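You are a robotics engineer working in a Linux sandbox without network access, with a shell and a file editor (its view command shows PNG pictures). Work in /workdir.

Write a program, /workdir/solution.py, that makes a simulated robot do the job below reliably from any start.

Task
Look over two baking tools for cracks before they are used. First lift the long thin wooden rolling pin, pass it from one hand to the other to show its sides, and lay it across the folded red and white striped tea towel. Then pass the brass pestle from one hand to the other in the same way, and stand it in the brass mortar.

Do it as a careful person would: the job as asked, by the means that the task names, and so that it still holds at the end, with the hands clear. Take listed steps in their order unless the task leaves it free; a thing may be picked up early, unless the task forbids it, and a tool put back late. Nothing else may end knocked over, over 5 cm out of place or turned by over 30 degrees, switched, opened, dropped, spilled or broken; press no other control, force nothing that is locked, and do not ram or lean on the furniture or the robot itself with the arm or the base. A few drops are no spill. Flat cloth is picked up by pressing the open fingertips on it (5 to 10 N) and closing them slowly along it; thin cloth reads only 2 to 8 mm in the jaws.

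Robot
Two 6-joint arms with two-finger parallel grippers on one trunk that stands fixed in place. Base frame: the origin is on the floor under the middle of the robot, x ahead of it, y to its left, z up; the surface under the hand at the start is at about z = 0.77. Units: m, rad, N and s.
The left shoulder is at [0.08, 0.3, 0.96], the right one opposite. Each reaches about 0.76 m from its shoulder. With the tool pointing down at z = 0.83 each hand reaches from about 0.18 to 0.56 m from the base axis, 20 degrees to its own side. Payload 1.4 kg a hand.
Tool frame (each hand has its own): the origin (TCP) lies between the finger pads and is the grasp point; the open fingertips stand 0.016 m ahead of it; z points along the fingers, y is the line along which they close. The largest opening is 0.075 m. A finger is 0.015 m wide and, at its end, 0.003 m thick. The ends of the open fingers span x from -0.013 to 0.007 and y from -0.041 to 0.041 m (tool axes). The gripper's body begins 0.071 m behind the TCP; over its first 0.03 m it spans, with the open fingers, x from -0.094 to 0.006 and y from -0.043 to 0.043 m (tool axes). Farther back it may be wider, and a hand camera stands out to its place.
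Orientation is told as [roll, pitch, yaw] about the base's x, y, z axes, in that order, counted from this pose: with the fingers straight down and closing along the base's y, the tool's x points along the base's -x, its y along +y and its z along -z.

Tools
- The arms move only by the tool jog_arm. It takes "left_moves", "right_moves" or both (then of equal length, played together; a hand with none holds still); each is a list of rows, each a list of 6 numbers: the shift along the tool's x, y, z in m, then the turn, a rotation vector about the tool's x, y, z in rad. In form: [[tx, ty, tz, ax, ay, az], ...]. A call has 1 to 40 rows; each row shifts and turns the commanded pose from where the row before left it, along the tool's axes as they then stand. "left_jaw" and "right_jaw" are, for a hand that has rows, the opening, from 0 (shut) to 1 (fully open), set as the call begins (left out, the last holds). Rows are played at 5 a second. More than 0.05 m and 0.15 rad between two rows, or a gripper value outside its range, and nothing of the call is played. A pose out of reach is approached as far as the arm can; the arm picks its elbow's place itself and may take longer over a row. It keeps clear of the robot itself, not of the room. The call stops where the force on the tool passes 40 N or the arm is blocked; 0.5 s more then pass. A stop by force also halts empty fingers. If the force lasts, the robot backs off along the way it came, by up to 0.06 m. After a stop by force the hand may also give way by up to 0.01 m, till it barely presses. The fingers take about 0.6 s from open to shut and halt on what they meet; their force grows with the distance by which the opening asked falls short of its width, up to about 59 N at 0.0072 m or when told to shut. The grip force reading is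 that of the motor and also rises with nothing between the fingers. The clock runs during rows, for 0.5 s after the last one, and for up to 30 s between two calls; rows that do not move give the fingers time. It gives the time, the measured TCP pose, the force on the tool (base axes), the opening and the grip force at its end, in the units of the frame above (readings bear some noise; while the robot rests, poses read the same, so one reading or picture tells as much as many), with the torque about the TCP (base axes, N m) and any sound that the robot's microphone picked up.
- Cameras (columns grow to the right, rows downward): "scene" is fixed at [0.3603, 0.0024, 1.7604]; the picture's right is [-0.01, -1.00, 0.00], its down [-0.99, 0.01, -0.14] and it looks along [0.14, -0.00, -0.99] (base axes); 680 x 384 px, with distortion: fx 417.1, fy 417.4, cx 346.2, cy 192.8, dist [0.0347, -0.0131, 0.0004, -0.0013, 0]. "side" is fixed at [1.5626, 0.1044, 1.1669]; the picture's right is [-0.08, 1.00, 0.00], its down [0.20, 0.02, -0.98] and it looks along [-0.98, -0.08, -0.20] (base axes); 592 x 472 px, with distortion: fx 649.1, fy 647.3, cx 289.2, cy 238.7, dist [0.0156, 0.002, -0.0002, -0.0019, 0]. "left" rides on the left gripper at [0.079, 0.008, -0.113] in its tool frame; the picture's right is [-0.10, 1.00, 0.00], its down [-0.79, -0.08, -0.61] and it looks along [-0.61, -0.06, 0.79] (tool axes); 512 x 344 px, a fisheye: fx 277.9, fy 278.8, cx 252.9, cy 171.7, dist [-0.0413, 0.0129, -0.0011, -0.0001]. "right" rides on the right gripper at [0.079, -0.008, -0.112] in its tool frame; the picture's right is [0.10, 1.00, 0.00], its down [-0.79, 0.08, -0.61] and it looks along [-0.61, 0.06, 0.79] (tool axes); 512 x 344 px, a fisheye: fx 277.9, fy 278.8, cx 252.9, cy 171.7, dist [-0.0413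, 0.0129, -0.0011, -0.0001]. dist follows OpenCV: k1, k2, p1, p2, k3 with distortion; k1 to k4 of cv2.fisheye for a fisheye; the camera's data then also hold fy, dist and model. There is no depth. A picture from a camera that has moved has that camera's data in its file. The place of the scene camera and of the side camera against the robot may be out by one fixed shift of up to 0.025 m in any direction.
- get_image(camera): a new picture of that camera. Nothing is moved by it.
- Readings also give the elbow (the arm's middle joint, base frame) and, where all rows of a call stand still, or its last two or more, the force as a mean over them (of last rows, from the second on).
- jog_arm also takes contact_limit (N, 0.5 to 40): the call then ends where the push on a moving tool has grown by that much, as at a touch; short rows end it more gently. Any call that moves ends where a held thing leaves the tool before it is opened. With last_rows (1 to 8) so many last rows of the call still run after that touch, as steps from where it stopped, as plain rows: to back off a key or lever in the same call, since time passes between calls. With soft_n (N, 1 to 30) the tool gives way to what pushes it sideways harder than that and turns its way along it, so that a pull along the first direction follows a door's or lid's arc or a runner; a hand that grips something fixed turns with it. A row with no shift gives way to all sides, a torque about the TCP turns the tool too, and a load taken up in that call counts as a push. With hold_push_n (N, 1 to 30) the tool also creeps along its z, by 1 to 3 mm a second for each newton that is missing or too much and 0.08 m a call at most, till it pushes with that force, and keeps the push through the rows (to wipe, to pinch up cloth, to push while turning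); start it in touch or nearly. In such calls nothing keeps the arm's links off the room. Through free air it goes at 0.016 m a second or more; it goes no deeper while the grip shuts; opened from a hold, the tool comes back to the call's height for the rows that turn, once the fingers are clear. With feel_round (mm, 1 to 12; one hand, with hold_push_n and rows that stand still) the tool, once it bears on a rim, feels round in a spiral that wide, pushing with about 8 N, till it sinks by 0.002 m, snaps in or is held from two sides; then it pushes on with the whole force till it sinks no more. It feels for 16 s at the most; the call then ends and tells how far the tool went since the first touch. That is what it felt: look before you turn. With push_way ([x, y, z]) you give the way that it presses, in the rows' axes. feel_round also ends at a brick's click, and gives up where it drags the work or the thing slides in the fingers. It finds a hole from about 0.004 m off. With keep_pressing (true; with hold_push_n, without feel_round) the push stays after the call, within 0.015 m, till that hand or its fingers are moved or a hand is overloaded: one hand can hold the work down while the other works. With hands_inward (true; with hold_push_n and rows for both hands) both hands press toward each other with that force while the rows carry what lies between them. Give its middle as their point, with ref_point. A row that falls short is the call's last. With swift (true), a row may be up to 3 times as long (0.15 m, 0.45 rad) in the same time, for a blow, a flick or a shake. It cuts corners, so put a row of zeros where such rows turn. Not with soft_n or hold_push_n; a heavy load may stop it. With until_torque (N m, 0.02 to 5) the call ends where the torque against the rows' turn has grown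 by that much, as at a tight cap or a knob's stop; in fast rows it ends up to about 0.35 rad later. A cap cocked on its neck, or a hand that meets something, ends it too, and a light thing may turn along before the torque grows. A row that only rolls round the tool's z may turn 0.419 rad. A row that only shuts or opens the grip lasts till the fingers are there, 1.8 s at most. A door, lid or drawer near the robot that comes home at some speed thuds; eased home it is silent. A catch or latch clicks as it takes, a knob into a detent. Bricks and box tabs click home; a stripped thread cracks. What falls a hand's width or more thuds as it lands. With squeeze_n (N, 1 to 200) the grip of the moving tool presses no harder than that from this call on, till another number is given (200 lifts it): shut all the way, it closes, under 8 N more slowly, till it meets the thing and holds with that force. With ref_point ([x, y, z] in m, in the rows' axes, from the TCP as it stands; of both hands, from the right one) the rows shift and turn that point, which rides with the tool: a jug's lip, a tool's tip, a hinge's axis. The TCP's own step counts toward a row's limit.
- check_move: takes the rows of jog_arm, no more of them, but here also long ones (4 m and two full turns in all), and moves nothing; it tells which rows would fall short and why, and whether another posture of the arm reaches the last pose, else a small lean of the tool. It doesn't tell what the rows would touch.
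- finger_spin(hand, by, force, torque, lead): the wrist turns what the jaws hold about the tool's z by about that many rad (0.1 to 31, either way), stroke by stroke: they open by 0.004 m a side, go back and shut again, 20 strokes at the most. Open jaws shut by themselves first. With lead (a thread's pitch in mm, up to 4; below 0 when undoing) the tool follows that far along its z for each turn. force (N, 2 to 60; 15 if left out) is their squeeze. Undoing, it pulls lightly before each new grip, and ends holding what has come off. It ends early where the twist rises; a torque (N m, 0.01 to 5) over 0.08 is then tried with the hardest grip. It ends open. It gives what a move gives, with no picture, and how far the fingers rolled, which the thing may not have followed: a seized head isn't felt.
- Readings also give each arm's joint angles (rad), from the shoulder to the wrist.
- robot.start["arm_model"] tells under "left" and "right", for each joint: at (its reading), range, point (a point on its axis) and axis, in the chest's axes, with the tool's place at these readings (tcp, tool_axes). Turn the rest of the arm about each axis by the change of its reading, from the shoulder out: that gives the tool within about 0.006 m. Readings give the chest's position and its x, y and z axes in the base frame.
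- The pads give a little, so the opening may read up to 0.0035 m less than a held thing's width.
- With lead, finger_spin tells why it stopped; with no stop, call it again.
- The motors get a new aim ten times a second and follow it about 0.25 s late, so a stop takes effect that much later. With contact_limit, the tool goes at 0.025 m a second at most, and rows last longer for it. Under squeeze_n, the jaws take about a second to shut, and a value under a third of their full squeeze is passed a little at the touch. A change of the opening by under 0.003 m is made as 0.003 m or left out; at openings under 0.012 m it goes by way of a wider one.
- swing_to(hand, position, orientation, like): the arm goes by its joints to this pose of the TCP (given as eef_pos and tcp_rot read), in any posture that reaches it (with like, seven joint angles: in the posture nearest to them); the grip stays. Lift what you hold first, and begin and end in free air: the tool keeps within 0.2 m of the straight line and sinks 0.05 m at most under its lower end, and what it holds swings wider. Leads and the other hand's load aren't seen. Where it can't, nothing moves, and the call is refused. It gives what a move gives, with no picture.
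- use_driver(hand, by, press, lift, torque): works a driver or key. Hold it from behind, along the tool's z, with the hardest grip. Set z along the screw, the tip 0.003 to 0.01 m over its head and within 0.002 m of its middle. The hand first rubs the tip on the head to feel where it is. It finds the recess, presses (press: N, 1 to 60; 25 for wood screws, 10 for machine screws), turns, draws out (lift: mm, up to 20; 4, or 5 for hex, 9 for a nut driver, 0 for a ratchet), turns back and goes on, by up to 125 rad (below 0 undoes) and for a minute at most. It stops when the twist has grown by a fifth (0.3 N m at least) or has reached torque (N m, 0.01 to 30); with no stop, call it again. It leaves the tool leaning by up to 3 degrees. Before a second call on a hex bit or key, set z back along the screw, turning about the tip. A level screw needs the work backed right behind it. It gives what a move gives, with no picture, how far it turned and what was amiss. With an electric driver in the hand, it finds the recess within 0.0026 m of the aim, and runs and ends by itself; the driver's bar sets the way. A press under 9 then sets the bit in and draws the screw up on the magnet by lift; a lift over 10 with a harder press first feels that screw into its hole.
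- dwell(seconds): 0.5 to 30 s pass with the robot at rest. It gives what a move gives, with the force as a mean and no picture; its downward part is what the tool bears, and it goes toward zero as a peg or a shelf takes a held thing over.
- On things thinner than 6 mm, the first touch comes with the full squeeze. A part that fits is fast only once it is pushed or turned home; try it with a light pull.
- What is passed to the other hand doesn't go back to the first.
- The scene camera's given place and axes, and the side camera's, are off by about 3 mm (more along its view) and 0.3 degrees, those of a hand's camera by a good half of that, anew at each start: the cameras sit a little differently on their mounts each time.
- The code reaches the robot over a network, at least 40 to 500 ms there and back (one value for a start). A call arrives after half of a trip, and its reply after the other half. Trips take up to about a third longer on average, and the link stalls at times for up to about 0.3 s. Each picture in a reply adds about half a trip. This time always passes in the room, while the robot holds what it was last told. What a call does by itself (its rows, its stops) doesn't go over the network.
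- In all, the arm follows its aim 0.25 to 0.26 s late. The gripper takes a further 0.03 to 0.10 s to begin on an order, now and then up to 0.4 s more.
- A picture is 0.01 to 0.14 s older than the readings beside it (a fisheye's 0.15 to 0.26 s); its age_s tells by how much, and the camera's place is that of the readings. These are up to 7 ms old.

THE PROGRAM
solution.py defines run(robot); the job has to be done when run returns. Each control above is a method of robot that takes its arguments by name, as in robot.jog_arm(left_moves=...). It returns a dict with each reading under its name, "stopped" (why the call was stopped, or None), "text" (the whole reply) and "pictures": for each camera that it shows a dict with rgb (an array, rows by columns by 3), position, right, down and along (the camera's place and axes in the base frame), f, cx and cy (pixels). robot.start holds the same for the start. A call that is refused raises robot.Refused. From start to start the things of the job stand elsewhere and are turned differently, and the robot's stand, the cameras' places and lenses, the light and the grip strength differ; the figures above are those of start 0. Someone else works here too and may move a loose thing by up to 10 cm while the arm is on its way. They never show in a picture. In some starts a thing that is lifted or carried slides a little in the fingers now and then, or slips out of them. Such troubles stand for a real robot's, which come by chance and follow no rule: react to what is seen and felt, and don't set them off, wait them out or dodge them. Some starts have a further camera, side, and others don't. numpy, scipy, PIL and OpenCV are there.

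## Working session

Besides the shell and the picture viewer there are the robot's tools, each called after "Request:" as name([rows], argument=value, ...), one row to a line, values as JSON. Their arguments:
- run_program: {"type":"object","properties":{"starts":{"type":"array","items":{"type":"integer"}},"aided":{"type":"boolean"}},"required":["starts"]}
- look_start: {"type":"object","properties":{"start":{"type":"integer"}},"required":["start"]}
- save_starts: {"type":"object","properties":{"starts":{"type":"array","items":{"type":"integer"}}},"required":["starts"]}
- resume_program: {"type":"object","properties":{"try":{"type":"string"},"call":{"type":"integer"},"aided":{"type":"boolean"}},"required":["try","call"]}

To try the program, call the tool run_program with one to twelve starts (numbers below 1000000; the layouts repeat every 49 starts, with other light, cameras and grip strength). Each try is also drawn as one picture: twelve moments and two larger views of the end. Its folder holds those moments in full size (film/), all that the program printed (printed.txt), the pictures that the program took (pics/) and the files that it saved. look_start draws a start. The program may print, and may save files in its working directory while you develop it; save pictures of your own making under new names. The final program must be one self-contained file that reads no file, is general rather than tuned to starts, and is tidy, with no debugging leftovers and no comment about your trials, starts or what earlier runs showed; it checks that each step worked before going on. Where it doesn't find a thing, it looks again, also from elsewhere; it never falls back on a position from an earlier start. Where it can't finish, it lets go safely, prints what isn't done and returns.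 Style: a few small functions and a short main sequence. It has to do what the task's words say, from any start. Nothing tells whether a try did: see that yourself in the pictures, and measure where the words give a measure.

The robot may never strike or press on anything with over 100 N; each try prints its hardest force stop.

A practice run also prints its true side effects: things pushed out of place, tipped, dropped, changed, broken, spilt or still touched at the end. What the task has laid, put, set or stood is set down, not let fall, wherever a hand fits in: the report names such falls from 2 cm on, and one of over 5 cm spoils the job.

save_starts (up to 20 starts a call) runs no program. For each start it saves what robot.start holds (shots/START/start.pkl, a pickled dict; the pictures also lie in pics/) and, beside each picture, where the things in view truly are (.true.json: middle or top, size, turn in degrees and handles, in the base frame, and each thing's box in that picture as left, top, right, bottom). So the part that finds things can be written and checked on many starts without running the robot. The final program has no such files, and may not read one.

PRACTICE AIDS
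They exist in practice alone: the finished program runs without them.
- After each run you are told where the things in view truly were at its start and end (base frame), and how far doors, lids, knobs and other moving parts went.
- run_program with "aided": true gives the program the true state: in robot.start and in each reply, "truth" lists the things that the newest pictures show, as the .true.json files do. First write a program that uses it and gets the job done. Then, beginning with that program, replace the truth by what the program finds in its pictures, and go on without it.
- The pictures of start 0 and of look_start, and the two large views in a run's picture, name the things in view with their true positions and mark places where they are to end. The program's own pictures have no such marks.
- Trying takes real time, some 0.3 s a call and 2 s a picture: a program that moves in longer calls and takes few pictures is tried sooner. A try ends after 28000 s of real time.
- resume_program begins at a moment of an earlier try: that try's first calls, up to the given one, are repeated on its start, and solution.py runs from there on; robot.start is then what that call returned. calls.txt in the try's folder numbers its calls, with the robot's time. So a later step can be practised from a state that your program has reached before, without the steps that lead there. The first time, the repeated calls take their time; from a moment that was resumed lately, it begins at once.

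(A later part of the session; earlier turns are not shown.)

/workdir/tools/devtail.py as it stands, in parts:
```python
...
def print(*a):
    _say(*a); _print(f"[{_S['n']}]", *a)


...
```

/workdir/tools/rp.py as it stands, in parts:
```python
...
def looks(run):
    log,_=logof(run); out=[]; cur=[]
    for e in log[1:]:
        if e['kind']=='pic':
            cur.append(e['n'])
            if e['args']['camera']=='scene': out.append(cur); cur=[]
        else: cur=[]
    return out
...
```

```bash
cd /workdir && cat src/e_act.py
```

```text
# ---------------------------------------------------------------- moving and looking

PARKED = np.array([0.495, -0.179, 2.024, 1.057, 0.368, 0.973])
GIVE = np.array([0.0, 0.0125, 0.0125, 0.07, 0.07, 0.07])
FRICTION = np.array([0.004, 0.01, 0.012, 0.006, 0.005, 0.004])
STILL = [0.0] * 6


class Work:
    """The robot, with what is known of its arms and the table."""

    def __init__(self, robot):
        self.robot, self.table, self.receivers = robot, Table(), {}
        self.arms = left, right = Arm("left", robot.start), Arm("right", robot.start)
        left.other, right.other = right, left
        self.lattice = find_lattice(View(robot.start["pictures"]["scene"]))
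        for arm in self.arms:
            self.view(arm.hand, robot.start)

    def holder(self):
        return next((arm for arm in self.arms if arm.load), None)

    def call(self, **arguments):
        """Jog the arms, and see that they were not stopped and still hold their load."""
        try:
            reply = self.robot.jog_arm(**arguments)
        except self.robot.Refused as refusal:
            raise Trouble(refusal)
        for arm in self.arms:
            arm.read(reply)
            if reply["stopped"] or (arm.hand + "_moves" in arguments and "as far as the arm can" in reply["text"]):
                arm.aim = arm.joints
        for arm in self.arms:
            if arm.load and (arm.gap < 0.008 or f"({arm.hand} hand): the held thing left" in reply["text"]):
                shape, arm.load = arm.load[0], None
                raise Trouble(f"the {shape.name} slipped out of the {arm.hand} hand")
        if reply["stopped"]:
            raise Trouble(reply["stopped"])

    def jog(self, arm, path, speed=1.0, gap=None):
        """Command the arm along a joint path, easing in and out."""
        def rows_along(joints):
            places, axes = arm.as_read(joints)
            return np.c_[apply(back(axes[:-1]), np.diff(places, axis=0)), twist(back(axes[:-1]) @ axes[1:])]

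        path = np.vstack([arm.aim, np.clip(path, *LIMITS)])
        rows = rows_along(path)
        steps = np.max([length(rows[:, :3]) / 0.04, length(rows[:, 3:]) / 0.12, abs(np.diff(path, axis=0)).max(1) / 0.13], 0)
        marks = np.r_[0, np.cumsum(steps + 1e-6)] / speed
        count = np.arange(int(marks[-1]) + 4)
        pace = np.minimum(np.minimum((count + 1) / 2, (count[::-1] + 1) / 5), 1)
        times = np.r_[0, np.cumsum(pace)] / pace.sum() * marks[-1]
        rows = rows_along(vector(*[np.interp(times, marks, column) for column in path.T])).tolist() + [STILL]
        arm.aim, jaw = path[-1], {} if gap is None else {arm.hand + "_jaw": gap / JAWS}
        for first in range(0, len(rows), 40):
            self.call(**{arm.hand + "_moves": rows[first:first + 40]}, **jaw)

    def follow(self, arm, path, speed=1.0, gap=None):
        """Follow a joint path, aiming ahead by the joints' friction and the sag under the load."""
        lead = FRICTION * np.tanh(np.gradient(path, axis=0) * len(path) / 0.03)
        if arm.load:
            shape, grip = arm.load
            middle, axis = carried(grip, arm.tool(path[:, None] + 1e-3 * np.r_[np.zeros((1, 6)), np.eye(6)]))
            height = (middle + shape.balance * axis)[..., 2]
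            lead += GIVE * shape.weight * (height[:, 1:] - height[:, :1]) / 1e-3
        self.jog(arm, path + lead, speed * (0.75 if arm.load else 1), gap)

    def travel(self, arm, goal, gap=None):
        if abs(goal - arm.joints).max() > 0.03 or gap:
            self.follow(arm, plan_route(self.table, arm, goal), gap=gap)

    def park(self, arm):
        self.travel(arm, PARKED * [arm.side, 1, 1, 1, arm.side, arm.side], JAWS)

    def slide(self, arm, goal, tolerance=0.004, speed=0.5):
        """Take the tool straight to where the joints `goal` have it, and make up what it lags."""
        (start, begin), (end, finish) = arm.tool(), arm.tool(goal)
        t = np.linspace(0, 1, 9)[:, None]
        path = arm.reach(start + t * (end - start), spin(t * twist(finish @ begin.T)) @ begin)
        self.follow(arm, np.where(np.isfinite(path), path, arm.joints + t * (goal - arm.joints)), speed)
        for _ in range(3):
            lag = length(end - arm.tool()[0])
            if lag < tolerance and length(twist(finish @ arm.tool()[1].T)) < 6 * tolerance:
                return
            self.jog(arm, arm.aim + (goal - arm.joints) * 0.015 / max(lag, 0.015), speed)
        if length(end - arm.tool()[0]) > 0.008 + 2 * tolerance:
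            raise Trouble(f"the {arm.hand} hand is held up")

    def jaws(self, arm, gap):
        self.call(**{arm.hand + "_moves": [STILL] * 5, arm.hand + "_jaw": gap / JAWS})

    def withdraw(self, arm, distance=0.09):
        self.slide(arm, plan_way(self.table, arm, arm.joints, arm.gap, arm.load, distance), 0.025)

    def view(self, camera, reply=None):
        """A picture from its true place, with the arms masked; a hand's also corrects its arm."""
        view = View((reply or self.robot.get_image(camera=camera))["pictures"][camera])
        for arm in self.arms:
            if arm.hand == camera:
                (read, read_axes), (place, axes) = arm.as_read(arm.joints), arm.tool()
                view.carry(read, place - read, axes @ read_axes.T)
                fix = self.lattice and register(view, self.lattice, place, max(0.06 / (1 + len(arm.fixes)), 0.015))
                view.anchored = bool(fix)
                if fix:
                    shift, turn, covariance = fix
                    view.carry(place, shift, turn)
                    arm.learn(place + shift, turn @ axes, covariance)
        view.hidden |= view.covered(np.vstack([arm.balls(arm.joints, arm.gap) for arm in self.arms]) + [0, 0, 0, 0.003])
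        return view

    def look(self, *arms):
        return [self.view(camera) for camera in [arm.hand for arm in arms] + ["scene"]][::-1]

    def find(self, views, shapes):
        """Find these things anew; returns those that are not to be seen."""
        poses, views = self.table.poses, [view for view in views if view.anchored]
        for shape in shapes:
            pose = locate(shape, views, poses, poses.pop(shape, None))
            if pose is not None:
                poses[shape] = pose
        return [shape for shape in shapes if shape not in poses]

    def make_room(self):
        """Draw each hand back from whatever it is close to, and park the empty ones."""
        for arm in sorted(self.arms, key=lambda arm: arm.load is not None):
            if not arm.load and arm.gap < OPENING - 0.005:
                self.jaws(arm, OPENING)
            if min(self.table.room(arm.body()).min(), apart(arm.body(), arm.other.body()).min()) < 0.02:
                self.withdraw(arm, 0.07)
            if not arm.load:
                self.park(arm)

    def survey(self):
        """Find all that is not held, if need be from further places, and chart the table."""
        self.make_room()
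        self.lattice = self.lattice or find_lattice(self.view("scene"))
        if not self.lattice:
            raise Trouble("the tablecloth is not to be seen")
        views, holder = self.look(*self.arms), self.holder()
        missing = self.find(views, [shape for shape in (TOWEL, MORTAR, PIN, PESTLE) if not holder or shape is not holder.load[0]])
        for ahead, aside in ((0.65, 0.05), (0.45, 0.0), (0.6, 0.3)):
            for arm in self.arms:
                if missing and arm is not holder:
                    self.travel(arm, plan_watch(self.table, arm, np.array([ahead, aside * arm.side, TABLE]), AHEAD))
                    missing = self.find(self.look(arm), missing)
                    self.park(arm)
        if missing:
            raise Trouble(f"the {missing[0].name} is not to be seen")
        if not holder:
            self.table.chart([view for view in views if view.anchored], self.lattice)


# ---------------------------------------------------------------- the steps

def check_grip(work, arm, views):
    """See how the rod really lies in the fingers; returns how far it is from where it was."""
    shape, before = arm.load
    arm.load = shape, find_held(shape, before, arm.tool(), views, work.table.poses) or before
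    return length(arm.load[1][0] - before[0])


def check_place(work, shape, views):
    """Find a resting thing again; returns how far it is from where it was."""
    before = work.table.poses[shape]
    if work.find(views, [shape]):
        raise Trouble(f"the {shape.name} is no longer to be seen")
    return length(work.table.poses[shape][0] - before[0])


def approach(work, arm, plan, look):
    """Wait short of the planned joints and look, until the plan holds; returns its joints."""
    moved = np.inf
    for _ in range(5):
        cost, goal = plan()[:2]
        if cost > BLOCKED:
            raise NoWay(f"the place is out of the {arm.hand} hand's reach")
        short = plan_way(work.table, arm, goal, arm.gap if arm.load else OPENING, arm.load, 0.09)
        if moved < 0.015 and abs(short - arm.joints).max() < 0.35:
            work.slide(arm, short, 0.008)
            return goal
        work.travel(arm, short, None if arm.load else OPENING)
        moved = look()
    raise Trouble("the things keep moving")


def clasp(work, arm, shape, pose):
    work.jaws(arm, 0.0)
    if not 0.012 < arm.gap < 0.034:
        work.jaws(arm, OPENING)
        raise Trouble(f"the {arm.hand} hand missed the {shape.name}")
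    middle, axis = in_hand(pose, arm.tool())
    arm.load = shape, (middle * [1, 0, 1], unit(axis * [1, 0, 1]))


def choose_grasp(work, shape):
    """The arm and the grips for lifting a rod. One that has been passed stays with its receiver."""
    table, rest, receiver = work.table, work.table.without(shape), work.receivers.get(shape)
    for grips in ([PUTTING_GRIPS[shape]] if shape is PESTLE else []) + [LIFTING_GRIPS[shape]]:
        if receiver and plan_take(table, receiver, shape, *grips)[0] + plan_goal(rest, receiver, shape)[0] < BLOCKED:
            return receiver, grips
    work.receivers.pop(shape, None)
    return min(work.arms, key=lambda arm: plan_take(table, arm, shape, *grips)[0] + plan_goal(rest, arm.other, shape)[0]), grips


def lift(work, shape):
    arm, grips = choose_grasp(work, shape)
    goal = approach(work, arm, lambda: plan_take(work.table, arm, shape, *grips),
                    lambda: check_place(work, shape, work.look(arm)))
    work.slide(arm, goal, 0.0025)
    clasp(work, arm, shape, work.table.poses[shape])
    del work.table.poses[shape]
    work.withdraw(arm, 0.11)
    check_grip(work, arm, work.look(*work.arms))


def hand_over(work, giver):
    table, taker, (shape, (middle, axis)) = work.table, giver.other, giver.load
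    if shape is PIN and middle @ axis < 0:
        giver.load = shape, (middle, -axis)
    grip = plan_goal(table, taker, shape)[2]
    giving, taking = plan_meeting(table, giver, grip)
    work.travel(giver, giving)

    def short_by(distance):
        place, axes = holding(grip, carried(giver.load[1], giver.tool()), taker.tool(taking)[1][:, 2])
        joints = taker.reach(place - distance * axes[:, 2], axes)
        if strain(table, taker, joints[None], OPENING, None, giver.body())[0] > BLOCKED:
            raise NoWay(f"the {taker.hand} hand cannot get at the {shape.name}")
        return joints

    work.travel(taker, short_by(0.07), OPENING)
    check_grip(work, giver, work.look(giver, taker))
    work.slide(taker, short_by(0.06), 0.006)
    work.slide(taker, short_by(0.0), 0.003)
    clasp(work, taker, shape, carried(giver.load[1], giver.tool()))
    giver.load, work.receivers[shape] = None, taker
    work.jaws(giver, OPENING)
    work.withdraw(giver, 0.08)
    work.park(giver)


def touch_down(work, arm, goal):
    """Stop just above the goal, then let the arm slacken so that the support takes the weight."""
    place, axes = arm.tool(goal)
    rise = arm.reach(place + 0.005 * UP, axes) - goal
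    work.slide(arm, goal + rise, 0.003)
    work.jog(arm, goal - 1.4 * rise, 0.1)


def release(work, arm):
    shape, grip = arm.load
    work.table.poses[shape], arm.load = carried(grip, arm.tool()), None
    work.jaws(arm, OPENING)
    work.withdraw(arm)


def lay_aside(work, arm):
    """Lay the load on a free part of the table."""
    work.make_room()
    check_grip(work, arm, work.look(*work.arms))
    (shape, grip), table = arm.load, work.table
    centre = np.array([0.5, 0.1 * arm.side, TABLE])
    plan = plan_put(table, arm, shape, *lying_at(table, arm, shape, centre, 0.25, 0.7), grip)
    touch_down(work, arm, approach(work, arm, lambda: plan, lambda: 0.0))
    release(work, arm)


def put(work, arm):
    shape, table, watcher = arm.load[0], work.table, arm.other
    target = TOWEL if shape is PIN else MORTAR

    def check():
        views = work.look(arm, watcher)
        return max(check_grip(work, arm, views), check_place(work, target, views))

    def watch():
        point = (table.poses[target][0] + carried(arm.load[1], arm.tool())[0]) / 2
        work.travel(watcher, plan_watch(table, watcher, point, arm.tool()[1][:, 1]), JAWS)
        return check()

    touch_down(work, arm, approach(work, arm, lambda: plan_goal(table, arm, shape, arm.load[1]), watch))
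    if check() > (0.025 if shape is PIN else 0.015):
        raise Trouble(f"the {shape.name} or the {target.name} has shifted")
    release(work, arm)


def undone(work):
    """The tools that have not yet been passed and put in their places."""
    poses = work.table.poses
    placed = {PIN: PIN in poses and TOWEL in poses and on_towel(poses[PIN][0], poses[TOWEL], 0.035),
              PESTLE: PESTLE in poses and poses[PESTLE][1][2] > 0.6}
    return [shape for shape in placed if not (placed[shape] and shape in work.receivers)]


def attempt(step, *arguments):
    try:
        return step(*arguments)
    except (Trouble, ValueError) as trouble:
        print("Trouble:", trouble)


def advance(work):
    """Look round and take the next tool as far as it will go; returns whether all is done."""
    work.survey()
    if not work.holder():
        if not undone(work):
            return True
        lift(work, undone(work)[0])
    try:
        if work.holder() is not work.receivers.get(work.holder().load[0]):
            hand_over(work, work.holder())
        put(work, work.holder())
    except NoWay as trouble:
        print("Trouble:", trouble)
        if work.holder():
            lay_aside(work, work.holder())


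def run(robot):
    work = Work(robot)
    if any(attempt(advance, work) for _ in range(12)):
        return
    if work.holder():
        attempt(lay_aside, work, work.holder())
    attempt(work.survey)
    for shape in undone(work):
        print(f"Not done: the {shape.name} has not been passed over and put in its place.")
```

```bash
cd /workdir && cat tools/bench.py tools/ev.py tools/devtail.py tools/rp.py tools/build.py tools/ed.py tools/lp.py tools/tr.py
```

```text
# bench.py runs... : replay the looks; locate from the true-ish pose, from a displaced pose and from scratch
import sys,time,os; sys.path.insert(0,'/workdir/tools')
from rp import *
import sol
fits=[]; _fit=sol.fit
def fit(*a):
    r=_fit(*a); fits.append(r); return r
sol.fit=fit
rng=np.random.default_rng(1)
for run in sys.argv[1:]:
    ref=None; good={}; seen=set()
    for ns in looks(run):
        log,w=logof(run); e=[x for x in log if x.get('n')==ns[-1]][0]
        key=(len(ns),tuple((np.array(e['joints'])/0.1).round().ravel()),tuple(str(x['centre']) for x in (e['reply']['truth']['things'] if isinstance(e['reply']['truth'],dict) else e['reply']['truth']) if x['name'] in N.values()))
        if key in seen: continue
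        seen.add(key)
        w,views,t=replay(run,ns); av=[v for v in views if v.anchored]; P=dict(w.table.poses); t0=time.time()
        if ref is None:
            P[MORTAR]=locate(MORTAR,av,{},None); ref=(P[MORTAR][0]-t[N[MORTAR]]['centre'])*[1,1,0]
        def err(sh,p): return length(p[0]-ref-t[N[sh]]['centre'])*1000
        o=f"{run} {ns[-1]} v{len(views)}a{len(av)}"; h=w.holder(); parked=all(abs(a.joints[1]+0.18)<0.1 for a in w.arms)
        if h and N[h.load[0]] in t:
            fits.clear(); g=find_held(*h.load,h.tool(),views,P); x=99 if g is None else err(h.load[0],carried(g,h.tool()))
            o+=f" | held {h.load[0].name[:3]} m{fits[-1][1]:.2f} e{x:.0f} prior{err(h.load[0],carried(h.load[1],h.tool())):.0f}"+(' BAD' if x>12 else '')
            shapes=[MORTAR] if h.load[0] is PESTLE else []
        elif parked: shapes=[MORTAR,PIN,PESTLE]
        else: shapes=[min((s for s in (PIN,PESTLE) if N[s] in t),key=lambda s:min(length(a.tool()[0]-t[N[s]]['centre']) for a in w.arms))]
        for sh in shapes:
            if N[sh] not in t: continue
            b=good.get(sh)
            if b is not None and err(sh,b)>15: b=None
            others={k:v for k,v in {**P,**good}.items() if k is not sh and (k is TOWEL or N[k] not in t or err(k,v)<20) and not (h and k is h.load[0])}
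            cases=[('',b)]
            if b is not None and not parked:
                a=rng.uniform(0,7); d=level(a) if rng.random()<.6 or sh is MORTAR else unit(b[1]*[1,1,0])*rng.choice([-1,1])
                cases.append(('moved',(b[0]+rng.uniform(.03,.1)*d,spin(UP*rng.normal()*.15*(rng.random()<.5))@b[1])))
            for name,before in cases:
                fits.clear(); p=locate(sh,av,others,before)
                right=max([m for q,m in fits if err(sh,q)<12],default=-9); wrong=max([m for q,m in fits if err(sh,q)>=12],default=-9)
                flip=p is not None and b is not None and sh is PESTLE and p[1]@b[1]<0
                o+=f" | {sh.name[:3]}{name} {right:.2f}/{wrong:.2f} "+('NONE'+(' BAD' if not name else '') if p is None else f"e{err(sh,p):.0f}"+(' BAD' if err(sh,p)>12 or flip else ''))
                if not name and p is not None and err(sh,p)<12 and (parked or sh not in good): good[sh]=p
        print(o,f'{time.time()-t0:.1f}s',flush=True)
# ev.py run shape n1,n2,n3 ... : pictures with their evidence
import sys; sys.path.insert(0,'/workdir/tools')
from rp import *
sh={'pin':PIN,'pes':PESTLE,'mor':MORTAR,'tow':TOWEL}[sys.argv[2]]; rows=[]
for g in sys.argv[3:]:
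    w,views,truth=replay(sys.argv[1],list(map(int,g.split(','))))
    for v in views:
        t=np.array(truth[N[sh]]['centre']); ev=clues(v,sh,t,w.table.poses)
        a=v.rgb[...,::-1].copy(); b=cv2.cvtColor(((ev+1)*127).astype(np.uint8),cv2.COLOR_GRAY2BGR)
        if not v.fisheye:
            c=v.project(t); x=int(np.clip(c[0]-128,0,a.shape[1]-256)); y=int(np.clip(c[1]-86,0,a.shape[0]-172))
            a,b=[cv2.resize(i[y:y+172,x:x+256],(512,344),interpolation=cv2.INTER_CUBIC) for i in (a,b)]
        cv2.putText(a,g,(4,16),0,0.6,(0,255,0),2)
        rows.append(np.vstack([a,b]))
n=3; rows+= [0*rows[0]]*(-len(rows)%n)
save('out',[rows[i:i+n] for i in range(0,len(rows),n)],0.9)


# ================================================================ development only
import pickle as _pk, time as _tm, traceback as _tb
np.set_printoptions(precision=1, suppress=True, linewidth=200)
_N = {PIN: 'thin rolling pin', PESTLE: 'brass pestle', MORTAR: 'brass mortar', TOWEL: 'folded tea towel'}
_S = dict(log=[], n=0, truth={}, ref=None, t=0.0, work=None, out=[])


def _say(*a):
    _S['out'].append(f"[{_S['n']:3d} {_S['t']:5.1f}] " + ' '.join(str(x) for x in a))


class _Proxy:
    def __init__(s, robot):
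        s.robot, s.start, s.Refused = robot, robot.start, robot.Refused
        s.note(robot.start)
        _S['log'].append(dict(kind='start', reply=robot.start))

    def note(s, r):
        _S['t'] = r.get('time', _S['t'])
        t = r.get('truth') or []
        for x in (t['things'] if isinstance(t, dict) else t):
            _S['truth'][x['name']] = x

    def jog_arm(s, **k):
        r = s.robot.jog_arm(**k); _S['n'] += 1; s.note(r); w = _S['work']
        _S['log'].append(dict(kind='jog', n=_S['n'], args=k, reply={a: b for a, b in r.items() if a != 'pictures'},
                              aim=[a.aim for a in w.arms], err=[a.error.copy() for a in w.arms],
                              load=[a.load and (a.load[0].name, a.load[1]) for a in w.arms]))
        if r['stopped'] or 'as far' in r['text'] or 'sound' in r['text'].lower() or 'thud' in r['text']:
            _say('!!', r['text'].split('time:')[0][:300].replace('\n', ' '), r.get('sound'))
        return r

    def get_image(s, **k):
        r = s.robot.get_image(**k); _S['n'] += 1; s.note(r); w = _S['work']
        _S['log'].append(dict(kind='pic', n=_S['n'], args=k, reply=r, err=[a.error.copy() for a in w.arms],
                              joints=[a.joints.copy() for a in w.arms], gap=[a.gap for a in w.arms],
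                              load=[a.load and (a.load[0].name, a.load[1]) for a in w.arms],
                              poses={a.name: b for a, b in w.table.poses.items()}))
        return r


def _cmp(shape, pose):
    t = _S['truth'].get(_N[shape])
    o = f"{shape.name[:3]}{(pose[0] * 1000).round().astype(int)}"
    if shape is not MORTAR:
        o += f"h{np.degrees(np.arctan2(pose[1][1], pose[1][0])):.0f} s{np.degrees(np.arcsin(pose[1][2].clip(-1, 1))):.1f}"
    if t is None:
        return o
    if _S['ref'] is None and shape is MORTAR:
        _S['ref'] = (pose[0] - t['centre']) * [1, 1, 0]
    return o + f" err{(pose[0] - t['centre'] - (0 if _S['ref'] is None else _S['ref'])) * 1000} tilt{t['tilt']}"


def _wrap(owner, name, after):
    f = getattr(owner, name) if owner else globals()[name]

    def g(*a, **k):
        r = f(*a, **k); o = after(r, *a, **k)
        if o: _say(name, o)
        return r
    setattr(owner, name, g) if owner else globals().__setitem__(name, g)


def _grip(g):
    m, a = g; c = m - (m @ a) * a
    return f"st{-(m @ a) * 1000:.0f} ln{np.degrees(np.arctan2(a[2] * -np.sign(a[0]), abs(a[0]))):.1f} w{-np.sign(a[0]):.0f} off{c * 1000}"


def _held(r, w, arm, *a):
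    return f"{arm.hand} gap{arm.gap * 1000:.1f} {_grip(arm.load[1])} " + _cmp(arm.load[0], carried(arm.load[1], arm.tool())) if arm.load else None


def _force(arm):
    return np.array([x for x in _S['log'] if x['kind'] == 'jog'][-1]['reply'][arm.hand + '_force'])


_wrap(Work, 'find', lambda r, w, v, shapes: ' | '.join(_cmp(s, w.table.poses[s]) if s in w.table.poses else 'NO ' + s.name for s in sorted(shapes, key=lambda s: s is not MORTAR)))
_wrap(None, 'register', lambda r, *a: 'none' if r is None else f"{r[0] * 1000}{np.degrees(twist(r[1]))}")
_wrap(None, 'check_grip', _held)
_wrap(None, 'clasp', _held)
_wrap(None, 'fit', lambda r, shape, pose, spread, views, *a: f"{shape.name[:3]} m{r[1]:.2f}" if r[1] < 0.85 or len(a) > 1 else None)
_wrap(None, 'check_place', lambda r, w, shape, v: f"{r * 1000:.1f} " + _cmp(shape, w.table.poses[shape]))
_wrap(Work, 'slide', lambda r, w, arm, goal, *a: f"{arm.hand} miss{(arm.tool()[0] - arm.tool(goal)[0]) * 1000}{np.degrees(twist(arm.tool()[1] @ arm.tool(goal)[1].T))} F{_force(arm)}")
_wrap(None, 'touch_down', lambda r, w, arm, goal: f"miss{(arm.tool()[0] - arm.tool(goal)[0]) * 1000} F{_force(arm)} " + _held(r, w, arm))
_wrap(None, 'plan_route', lambda r, t, arm, goal: f"{arm.hand} to{(arm.tool(goal)[0] * 1000).round()} worst{strain(t, arm, r[1:-1], arm.gap, arm.load, arm.other.body()).max():.1f}")
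_wrap(None, 'plan_take', lambda r, t, arm, shape, *a: f"{arm.hand} {r[0]:.1f}")
_wrap(None, 'plan_goal', lambda r, t, arm, shape, *a: f"{arm.hand} {r[0]:.1f} {_grip(r[2])}")
_init, _print = Work.__init__, print


def _work_init(w, robot):
    _S['work'] = w; _init(w, robot)


def print(*a):
    _say(*a); _print(f"[{_S['n']}]", *a)


Work.__init__, _run = _work_init, run


def run(robot):
    t0 = _tm.process_time()
    try:
        _run(_Proxy(robot))
    except Exception:
        print(_tb.format_exc())
    finally:
        _print('calls', _S['n'], 'time', _S['t'], 'cpu', round(_tm.process_time() - t0))
        open('dev.txt', 'w').write('\n'.join(_S['out']) + '\n')
        _pk.dump(_S['log'], open('log.pkl', 'wb'))
# replay helpers: rebuild the views of a logged look
import sys,pickle; sys.path.insert(0,'/workdir/tools')
from sol import *
np.set_printoptions(precision=1,suppress=True,linewidth=200)
SH={s.name:s for s in (PIN,PESTLE,MORTAR,TOWEL)}
N={PIN:'thin rolling pin',PESTLE:'brass pestle',MORTAR:'brass mortar',TOWEL:'folded tea towel'}
class R: pass
_c={}
def logof(run):
    if run not in _c:
        _c.clear(); log=pickle.load(open(f'/workdir/runs/{run}/log.pkl','rb')); r=R(); r.start=log[0]['reply']; _c[run]=log,Work(r)
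    return _c[run]
def looks(run):
    log,_=logof(run); out=[]; cur=[]
    for e in log[1:]:
        if e['kind']=='pic':
            cur.append(e['n'])
            if e['args']['camera']=='scene': out.append(cur); cur=[]
        else: cur=[]
    return out
def replay(run,ns):
    log,w=logof(run); views=[]; truth={}
    for n in ns:
        e=[x for x in log if x.get('n')==n][0]
        for a,q,g,er,ld in zip(w.arms,e['joints'],e['gap'],e['err'],e['load']):
            a.joints,a.gap,a.error,a.load=q,g,er,ld and (SH[ld[0]],ld[1]); a.fixes=a.fixes[:1]
        learn=Arm.learn; Arm.learn=lambda *a: None
        views.append(w.view(e['args']['camera'],e['reply'])); views[-1].rgb=e['reply']['pictures'][e['args']['camera']]['rgb']; Arm.learn=learn
        w.table.poses={SH[k]:v for k,v in e['poses'].items()}
        t=e['reply'].get('truth') or []
        for x in (t['things'] if isinstance(t,dict) else t): truth[x['name']]=x
    return w,views[::-1],truth
def top(v,z=TABLE): return np.dstack([v.from_above(v.rgb[...,k],z) for k in (2,1,0)])[::-1,::-1].astype(np.uint8)
def grey(m): return cv2.cvtColor(((m.clip(-1,1)+1)*127).astype(np.uint8)[::-1,::-1],cv2.COLOR_GRAY2BGR)
def save(name,rows,sc=1): cv2.imwrite(f'/workdir/view/{name}.png',cv2.resize(np.vstack([np.hstack(r) for r in rows]),None,fx=sc,fy=sc,interpolation=cv2.INTER_AREA))
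import sys
src=''.join(open('/workdir/src/'+f).read() for f in ('a_head.py','b_kin.py','c_see.py','d_plan.py','e_act.py'))
open('/workdir/tools/sol.py','w').write(src)
if len(sys.argv)>1: open('/workdir/solution.py','w').write(src+(open('/workdir/tools/devtail.py').read() if sys.argv[1]=='dev' else ''))
def sub(f,a,b):
    s=open(f).read(); assert s.count(a)==1,(f,a,s.count(a)); open(f,'w').write(s.replace(a,b))
def between(f,a,b,new):
    s=open(f).read(); i=s.index(a); j=s.index(b,i) if b else len(s); open(f,'w').write(s[:i]+new+s[j:])
A,B,C,D,E=['/workdir/src/'+f for f in('a_head.py','b_kin.py','c_see.py','d_plan.py','e_act.py')]
# lp.py run out cols scale n1 n2 ... : montage of logged pictures
import sys,pickle,cv2,numpy as np
log=pickle.load(open(f'/workdir/runs/{sys.argv[1]}/log.pkl','rb')); cols=int(sys.argv[3]); sc=float(sys.argv[4]); ims=[]
for n in map(int,sys.argv[5:]):
    e=[x for x in log if x.get('n')==n][0]; c=e['args']['camera']; im=e['reply']['pictures'][c]['rgb'][...,::-1].copy()
    im=cv2.resize(im,None,fx=sc,fy=sc,interpolation=cv2.INTER_CUBIC); cv2.putText(im,f'{n} {c}',(4,16),0,0.6,(0,255,0),2); ims.append(im)
H=max(i.shape[0] for i in ims); W=max(i.shape[1] for i in ims); o=np.zeros((-(-len(ims)//cols)*H,cols*W,3),np.uint8)
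for k,i in enumerate(ims): o[k//cols*H:k//cols*H+i.shape[0],k%cols*W:k%cols*W+i.shape[1]]=i
cv2.imwrite('/workdir/view/'+sys.argv[2]+'.png',o)
import sys; sys.path.insert(0,'/workdir/tools')
from rp import *
log,w=logof(sys.argv[1]); sh={'pin':PIN,'pes':PESTLE,'mor':MORTAR,'tow':TOWEL}[sys.argv[2]]
for e in log[1:]:
    if not int(sys.argv[3])<=e['n']<=int(sys.argv[4]) or e['kind']!='jog': continue
    r=e['reply']; t=r.get('truth') or []
    t={x['name']:x for x in (t['things'] if isinstance(t,dict) else t)}
    p=t.get(N[sh])
    o=f"{e['n']} t{r.get('time',0):.1f} "
    for a,er in zip(w.arms,e['err']):
        a.read(r); a.error=er
        if a.hand+'_moves' in e['args']:
            o+=f" {a.hand[0]} rows{len(e['args'][a.hand+'_moves'])} at{a.tool()[0]*1000} gap{a.gap*1000:.1f} F{np.array(r[a.hand+'_force'])}"
    if p: o+=f" | {p['centre']} yaw{p['yaw']} t{p['tilt']} ft{p['foot_top_z']}"
    print(o)
```

```bash
cd /workdir && export OMP_NUM_THREADS=1 && python tools/build.py && grep -v "plan_route\|register" runs/013_start37/dev.txt | cut -c1-180 | head -150
```

```text
[  1   3.0] slide left miss[0.5 0.6 0.8][0.  0.1 0.1] F[-2.  -0.6 -2.4]
[  3   8.8] slide right miss[ 0.8  0.4 -0.5][-0. -0. -0.] F[ 0.2  0.9 -2. ]
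[  7  11.8] fit pes m0.81
[  7  11.8] fit pes m0.00
[  7  11.8] find mor[ 689 -153  808] err[ 0.   0.  -0.1] tilt0 | tea[ 458 -330  778]h30 s0.0 err[-9.3  5.3  0.5] tilt0 | rol[531   4 780]h44 s-0.0 err[-1.2  2.7 -0.6] tilt0 | pes[7
[  7  11.8] plan_take left 4.5
[  7  11.8] plan_goal right 14.6 st117 ln9.6 w1 off[0. 0. 0.]
[  7  11.8] plan_take right 4.1
[  7  11.8] plan_goal left 15.6 st120 ln31.5 w-1 off[0. 0. 0.]
[  7  11.8] plan_take left 4.5
[ 10  23.1] find rol[531   3 779]h44 s-0.0 err[-1.2  1.1 -2.4] tilt0
[ 10  23.1] check_place 2.4 rol[531   3 779]h44 s-0.0 err[-1.2  1.1 -2.4] tilt0
[ 10  23.1] plan_take left 3.6
[ 11  26.3] slide left miss[-0.3  2.  -2. ][0.5 0.1 0.2] F[-1.5  1.6 -0.3]
[ 15  33.5] slide left miss[ 2.3 -2.5  2.7][-0.4 -0.2 -0.2] F[ 4.2 -2.5  3.2]
[ 16  35.3] clasp left gap21.1 st-3 ln18.0 w1 off[ 2.9 -0.   8.9] rol[529   5 779]h44 s-0.0 err[-1.9  2.8 -2.4] tilt1
[ 17  38.9] slide left miss[ 0.   0.2 -3.4][ 0.2  0.5 -0. ] F[ 1.8  0.5 -2.5]
[ 20  38.9] fit rol m0.84
[ 20  38.9] check_grip left gap21.1 st-0 ln14.8 w1 off[ 1.8 -0.5  7. ] rol[496   9 882]h45 s2.9 err[-2.9  0.   1.6] tilt1
[ 20  38.9] plan_goal right 14.6 st117 ln9.6 w1 off[0. 0. 0.]
[ 25  50.7] fit rol m0.90
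[ 25  50.7] check_grip left gap21.1 st-2 ln18.2 w1 off[ 2.5 -0.9  7.6] rol[ 486 -198  886]h-11 s6.2 err[-0.9  0.1  0.9] tilt33
[ 26  55.0] slide right miss[-1.4 -1.2  0.4][-0.1 -0.1  0.1] F[-0.8 -0.4  1.1]
[ 28  58.8] slide right miss[0.3 0.7 1.8][ 0.1 -0.   0. ] F[-0.6 -0.2  1.1]
[ 29  60.6] clasp right gap20.7 st117 ln9.6 w1 off[-0.1 -0.  -0.6] rol[ 486 -198  887]h-11 s6.2 err[-0.9  0.4  1.8] tilt33
[ 31  65.3] slide left miss[ 1.   1.7 -8.2][0.6 0.8 0.5] F[ 4.7 -5.7  0.3]
[ 32  70.2] plan_goal right 14.6 st117 ln9.6 w1 off[-0.1 -0.  -0.6]
[ 37  79.9] fit rol m0.90
[ 37  79.9] check_grip right gap20.7 st122 ln9.5 w1 off[-0.3  0.9 -1.5] rol[ 453 -313  888]h-47 s0.4 err[-4.6  1.5 -0. ] tilt83
[ 37  79.9] find tea[ 458 -330  778]h30 s0.0 err[-9.3  5.3  0.5] tilt0
[ 37  79.9] check_place 0.0 tea[ 458 -330  778]h30 s0.0 err[-9.3  5.3  0.5] tilt0
[ 37  79.9] plan_goal right 14.6 st122 ln9.5 w1 off[-0.3  0.9 -1.5]
[ 38  85.9] slide right miss[1.1 0.1 2.2][-0.1 -0.5  0. ] F[-8.4  1.9 -0.3]
[ 39  88.8] slide right miss[-0.   0.6  0.7][-0.2 -0.3 -0.2] F[0.1 1.2 0.5]
[ 40  90.8] touch_down miss[-1.3  1.2 -1.7] F[-0.6  1.5  1.2] right gap20.7 st122 ln9.5 w1 off[-0.3  0.9 -1.5] rol[ 456 -327  797]h-43 s-0.3 err[-4.8  1.4 -1.1] tilt84
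[ 43  90.8] fit rol m0.91
[ 43  90.8] check_grip right gap20.7 st120 ln9.5 w1 off[-0.5  1.  -2.8] rol[ 458 -327  798]h-44 s-0.3 err[-2.6  0.8 -0. ] tilt84
[ 43  90.8] find tea[ 458 -330  778]h30 s0.0 err[-9.3  5.3  0.5] tilt0
[ 43  90.8] check_place 0.0 tea[ 458 -330  778]h30 s0.0 err[-9.3  5.3  0.5] tilt0
[ 45  98.7] slide right miss[-0.6 -0.1 -2.9][0.1 0.5 0.1] F[ 1.  -0.9 -1.8]
[ 50 107.1] find mor[ 689 -154  807] err[ 0.2 -0.3 -0.5] tilt0 | tea[ 458 -330  778]h30 s0.0 err[-9.3  5.3  0.5] tilt0 | rol[ 460 -329  797]h-43 s-0.1 err[-1. -1.  0.] tilt81 | pes
[ 50 107.1] plan_take left 12.9
[ 50 107.1] plan_goal right 1.6 st35 ln-6.6 w1 off[0. 0. 0.]
[ 50 107.1] plan_take right inf
[ 50 107.1] plan_goal left 1.8 st35 ln-4.6 w1 off[0. 0. 0.]
[ 50 107.1] plan_take left 12.9
[ 53 114.8] fit pes m0.57
[ 53 114.8] fit pes m0.00
[ 53 114.8] fit pes m0.00
[ 53 114.8] fit pes m0.00
[ 53 114.8] find NO pestle
[ 53 114.8] Trouble: the pestle is no longer to be seen
[ 58 123.9] fit pes m0.82
[ 58 123.9] fit pes m0.00
[ 58 123.9] find mor[ 689 -153  807] err[ 0.2 -0.2 -0.8] tilt0 | tea[ 458 -330  778]h30 s0.0 err[-9.3  5.3  0.5] tilt0 | rol[ 460 -329  797]h-43 s-0.1 err[-1. -1. -0.] tilt81 | pes
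[ 58 123.9] plan_take left 12.2
[ 58 123.9] plan_goal right 1.6 st35 ln-6.5 w1 off[0. 0. 0.]
[ 58 123.9] plan_take right inf
[ 58 123.9] plan_goal left 1.7 st35 ln-4.5 w1 off[0. 0. 0.]
[ 58 123.9] plan_take left 12.2
[ 61 132.9] fit pes m0.61
[ 61 132.9] fit pes m0.00
[ 61 132.9] fit pes m0.00
[ 61 132.9] fit pes m0.00
[ 61 132.9] find NO pestle
[ 61 132.9] Trouble: the pestle is no longer to be seen
[ 66 142.9] fit pes m0.82
[ 66 142.9] fit pes m0.01
[ 66 142.9] find mor[ 689 -153  807] err[ 0.2 -0.2 -0.8] tilt0 | tea[ 458 -330  778]h30 s0.0 err[-9.3  5.3  0.5] tilt0 | rol[ 460 -329  797]h-43 s-0.1 err[-1. -1. -0.] tilt81 | pes
[ 66 142.9] plan_take left 11.8
[ 66 142.9] plan_goal right 1.6 st35 ln-6.5 w1 off[-0.  0. -0.]
[ 66 142.9] plan_take right inf
[ 66 142.9] plan_goal left 1.7 st35 ln-4.7 w1 off[0. 0. 0.]
[ 66 142.9] plan_take left 11.8
[ 69 151.7] fit pes m0.61
[ 69 151.7] fit pes m0.00
[ 69 151.7] fit pes m0.00
[ 69 151.7] fit pes m0.00
[ 69 151.7] find NO pestle
[ 69 151.7] Trouble: the pestle is no longer to be seen
[ 74 161.3] fit pes m0.81
[ 74 161.3] fit pes m0.00
[ 74 161.3] find mor[ 689 -154  807] err[ 0.2 -0.2 -0.7] tilt0 | tea[ 458 -330  778]h30 s0.0 err[-9.3  5.3  0.5] tilt0 | rol[ 460 -329  797]h-43 s-0.1 err[-1.2 -0.8 -0. ] tilt81 | 
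[ 74 161.3] plan_take left 12.4
[ 74 161.3] plan_goal right 1.6 st35 ln-6.6 w1 off[0. 0. 0.]
[ 74 161.3] plan_take right inf
[ 74 161.3] plan_goal left 1.8 st35 ln-4.7 w1 off[0. 0. 0.]
[ 74 161.3] plan_take left 12.4
[ 77 170.0] fit pes m0.62
[ 77 170.0] fit pes m0.00
[ 77 170.0] fit pes m0.00
[ 77 170.0] fit pes m0.00
[ 77 170.0] find NO pestle
[ 77 170.0] Trouble: the pestle is no longer to be seen
[ 82 179.6] fit pes m0.83
[ 82 179.6] fit pes m0.00
[ 82 179.6] find mor[ 689 -154  807] err[ 0.2 -0.2 -0.9] tilt0 | tea[ 458 -330  778]h30 s0.0 err[-9.3  5.3  0.5] tilt0 | rol[ 460 -329  797]h-43 s-0.1 err[-1.2 -0.9 -0. ] tilt81 | 
[ 82 179.6] plan_take left 12.3
[ 82 179.6] plan_goal right 1.6 st35 ln-6.5 w1 off[0. 0. 0.]
[ 82 179.6] plan_take right inf
[ 82 179.6] plan_goal left 1.8 st35 ln-4.7 w1 off[0. 0. 0.]
[ 82 179.6] plan_take left 12.3
[ 85 188.2] fit pes m0.61
[ 85 188.2] fit pes m0.00
[ 85 188.2] fit pes m0.00
[ 85 188.2] fit pes m0.00
[ 85 188.2] find NO pestle
[ 85 188.2] Trouble: the pestle is no longer to be seen
[ 90 197.8] fit pes m0.84
[ 90 197.8] fit pes m0.00
[ 90 197.8] find mor[ 689 -153  807] err[ 0.2 -0.2 -0.8] tilt0 | tea[ 458 -330  778]h30 s0.0 err[-9.3  5.3  0.5] tilt0 | rol[ 460 -329  797]h-43 s-0.1 err[-1.2 -0.8 -0. ] tilt81 | 
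[ 90 197.8] plan_take left 12.1
[ 90 197.8] plan_goal right 1.6 st35 ln-6.6 w1 off[0. 0. 0.]
[ 90 197.8] plan_take right inf
[ 90 197.8] plan_goal left 1.7 st35 ln-4.6 w1 off[0. 0. 0.]
[ 90 197.8] plan_take left 12.1
[ 93 207.2] fit pes m0.61
[ 93 207.2] fit pes m0.00
[ 93 207.2] fit pes m0.00
[ 93 207.2] fit pes m0.00
[ 93 207.2] find NO pestle
[ 93 207.2] Trouble: the pestle is no longer to be seen
[ 98 216.5] fit pes m0.84
[ 98 216.5] fit pes m0.00
[ 98 216.5] find mor[ 689 -154  807] err[ 0.2 -0.3 -0.9] tilt0 | tea[ 458 -330  778]h30 s0.0 err[-9.3  5.3  0.5] tilt0 | rol[ 460 -329  797]h-43 s-0.1 err[-1. -1.  0.] tilt81 | pes
[ 98 216.5] plan_take left 12.2
[ 98 216.5] plan_goal right 1.6 st35 ln-6.5 w1 off[-0.  0.  0.]
[ 98 216.5] plan_take right inf
[ 98 216.5] plan_goal left 1.8 st35 ln-4.7 w1 off[0. 0. 0.]
[ 98 216.5] plan_take left 12.2
[101 224.4] fit pes m0.60
[101 224.4] fit pes m0.00
[101 224.4] fit pes m0.00
[101 224.4] fit pes m0.00
[101 224.4] find NO pestle
[101 224.4] Trouble: the pestle is no longer to be seen
[106 233.5] fit pes m0.84
[106 233.5] fit pes m0.00
[106 233.5] find mor[ 689 -153  807] err[ 0.3 -0.2 -1. ] tilt0 | tea[ 458 -330  778]h30 s0.0 err[-9.3  5.3  0.5] tilt0 | rol[ 460 -329  797]h-43 s-0.1 err[-1.1 -0.9  0. ] tilt81 | 
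[106 233.5] plan_take left 12.3
[106 233.5] plan_goal right 1.6 st35 ln-6.5 w1 off[-0.  0. -0.]
[106 233.5] plan_take right inf
[106 233.5] plan_goal left 1.8 st35 ln-4.9 w1 off[0. 0. 0.]
[106 233.5] plan_take left 12.3
[109 242.2] fit pes m0.60
[109 242.2] fit pes m0.00
[109 242.2] fit pes m0.00
[109 242.2] fit pes m0.00
[109 242.2] find NO pestle
[109 242.2] Trouble: the pestle is no longer to be seen
```

```bash
cd /workdir && export OMP_NUM_THREADS=1 && python tools/ev.py 013_start37 pes 52,53 && cp view/out.png view/o1.png && python - <<'E'
import sys; sys.path.insert(0,'tools')
from rp import *
for r in ('013_start6','013_start254','013_start356','013_start203'): print(r,looks(r))
E
```

```text
013_start6 [[4, 5, 6], [8, 9], [17, 18, 19], [22, 23, 24], [33, 34, 35], [42, 43, 44], [49, 50, 51], [53, 54], [60, 61, 62], [65, 66, 67], [76, 77, 78], [85, 86, 87], [92, 93, 94]]
013_start254 [[5, 6, 7], [9, 10], [15, 16, 17], [20, 21, 22], [32, 33, 34], [38, 39, 40], [45, 46, 47], [49, 50], [56, 57, 58], [61, 62, 63], [74, 75, 76], [83, 84, 85], [90, 91, 92]]
013_start356 [[5, 6, 7], [9, 10], [18, 19, 20], [23, 24, 25], [34, 35, 36], [43, 44, 45], [50, 51, 52], [54, 55], [63, 64, 65], [68, 69, 70], [80, 81, 82], [86, 87, 88], [93, 94, 95]]
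013_start203 [[5, 6, 7], [9, 10], [18, 19, 20], [23, 24, 25], [34, 35, 36], [39, 40, 41], [46, 47, 48], [53, 54, 55], [57, 58], [63, 64, 65], [68, 69, 70], [81, 82, 83], [90, 91, 92], [97, 98, 99]]
```

View /workdir/view/o1.png

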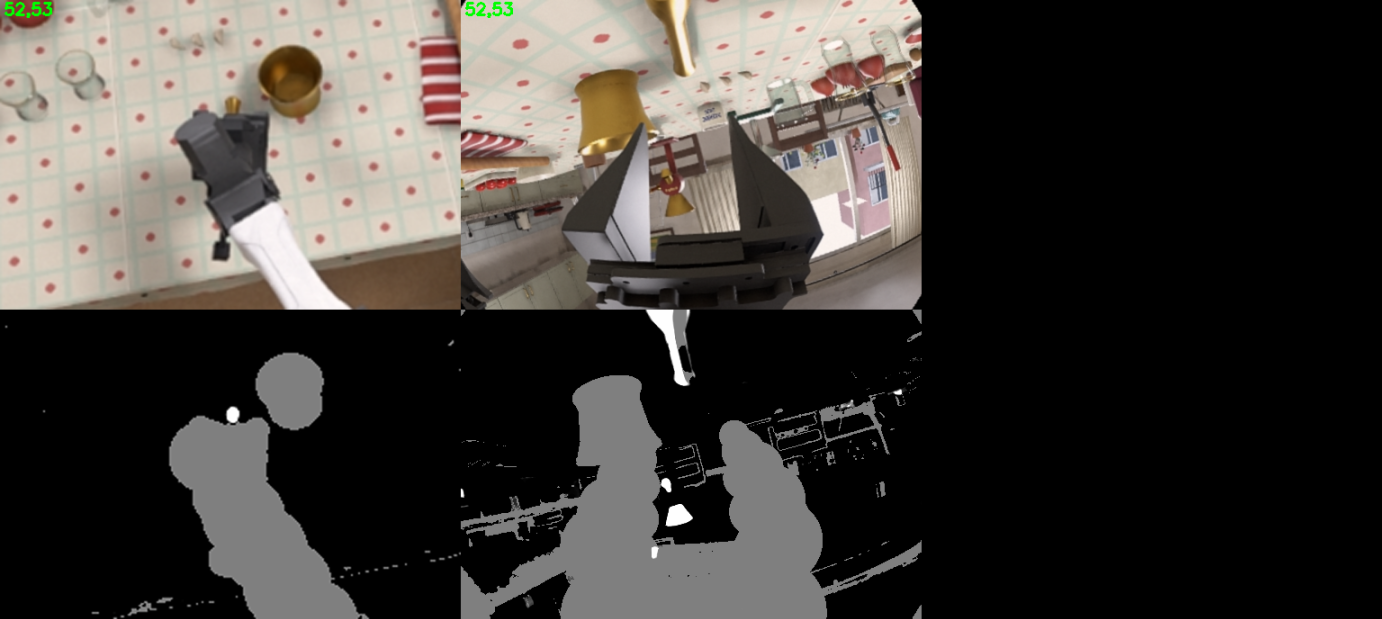

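```bash
cd /workdir && export OMP_NUM_THREADS=1 && python tools/ev.py 013_start254 pes 49,50 && cp view/out.png view/o1.png && python tools/ev.py 013_start356 pes 93,94,95 && cp view/out.png view/o2.png && python tools/ev.py 013_start6 pes 85,86,87 92,93,94 && cp view/out.png view/o3.png
```

```text
(no output)
```

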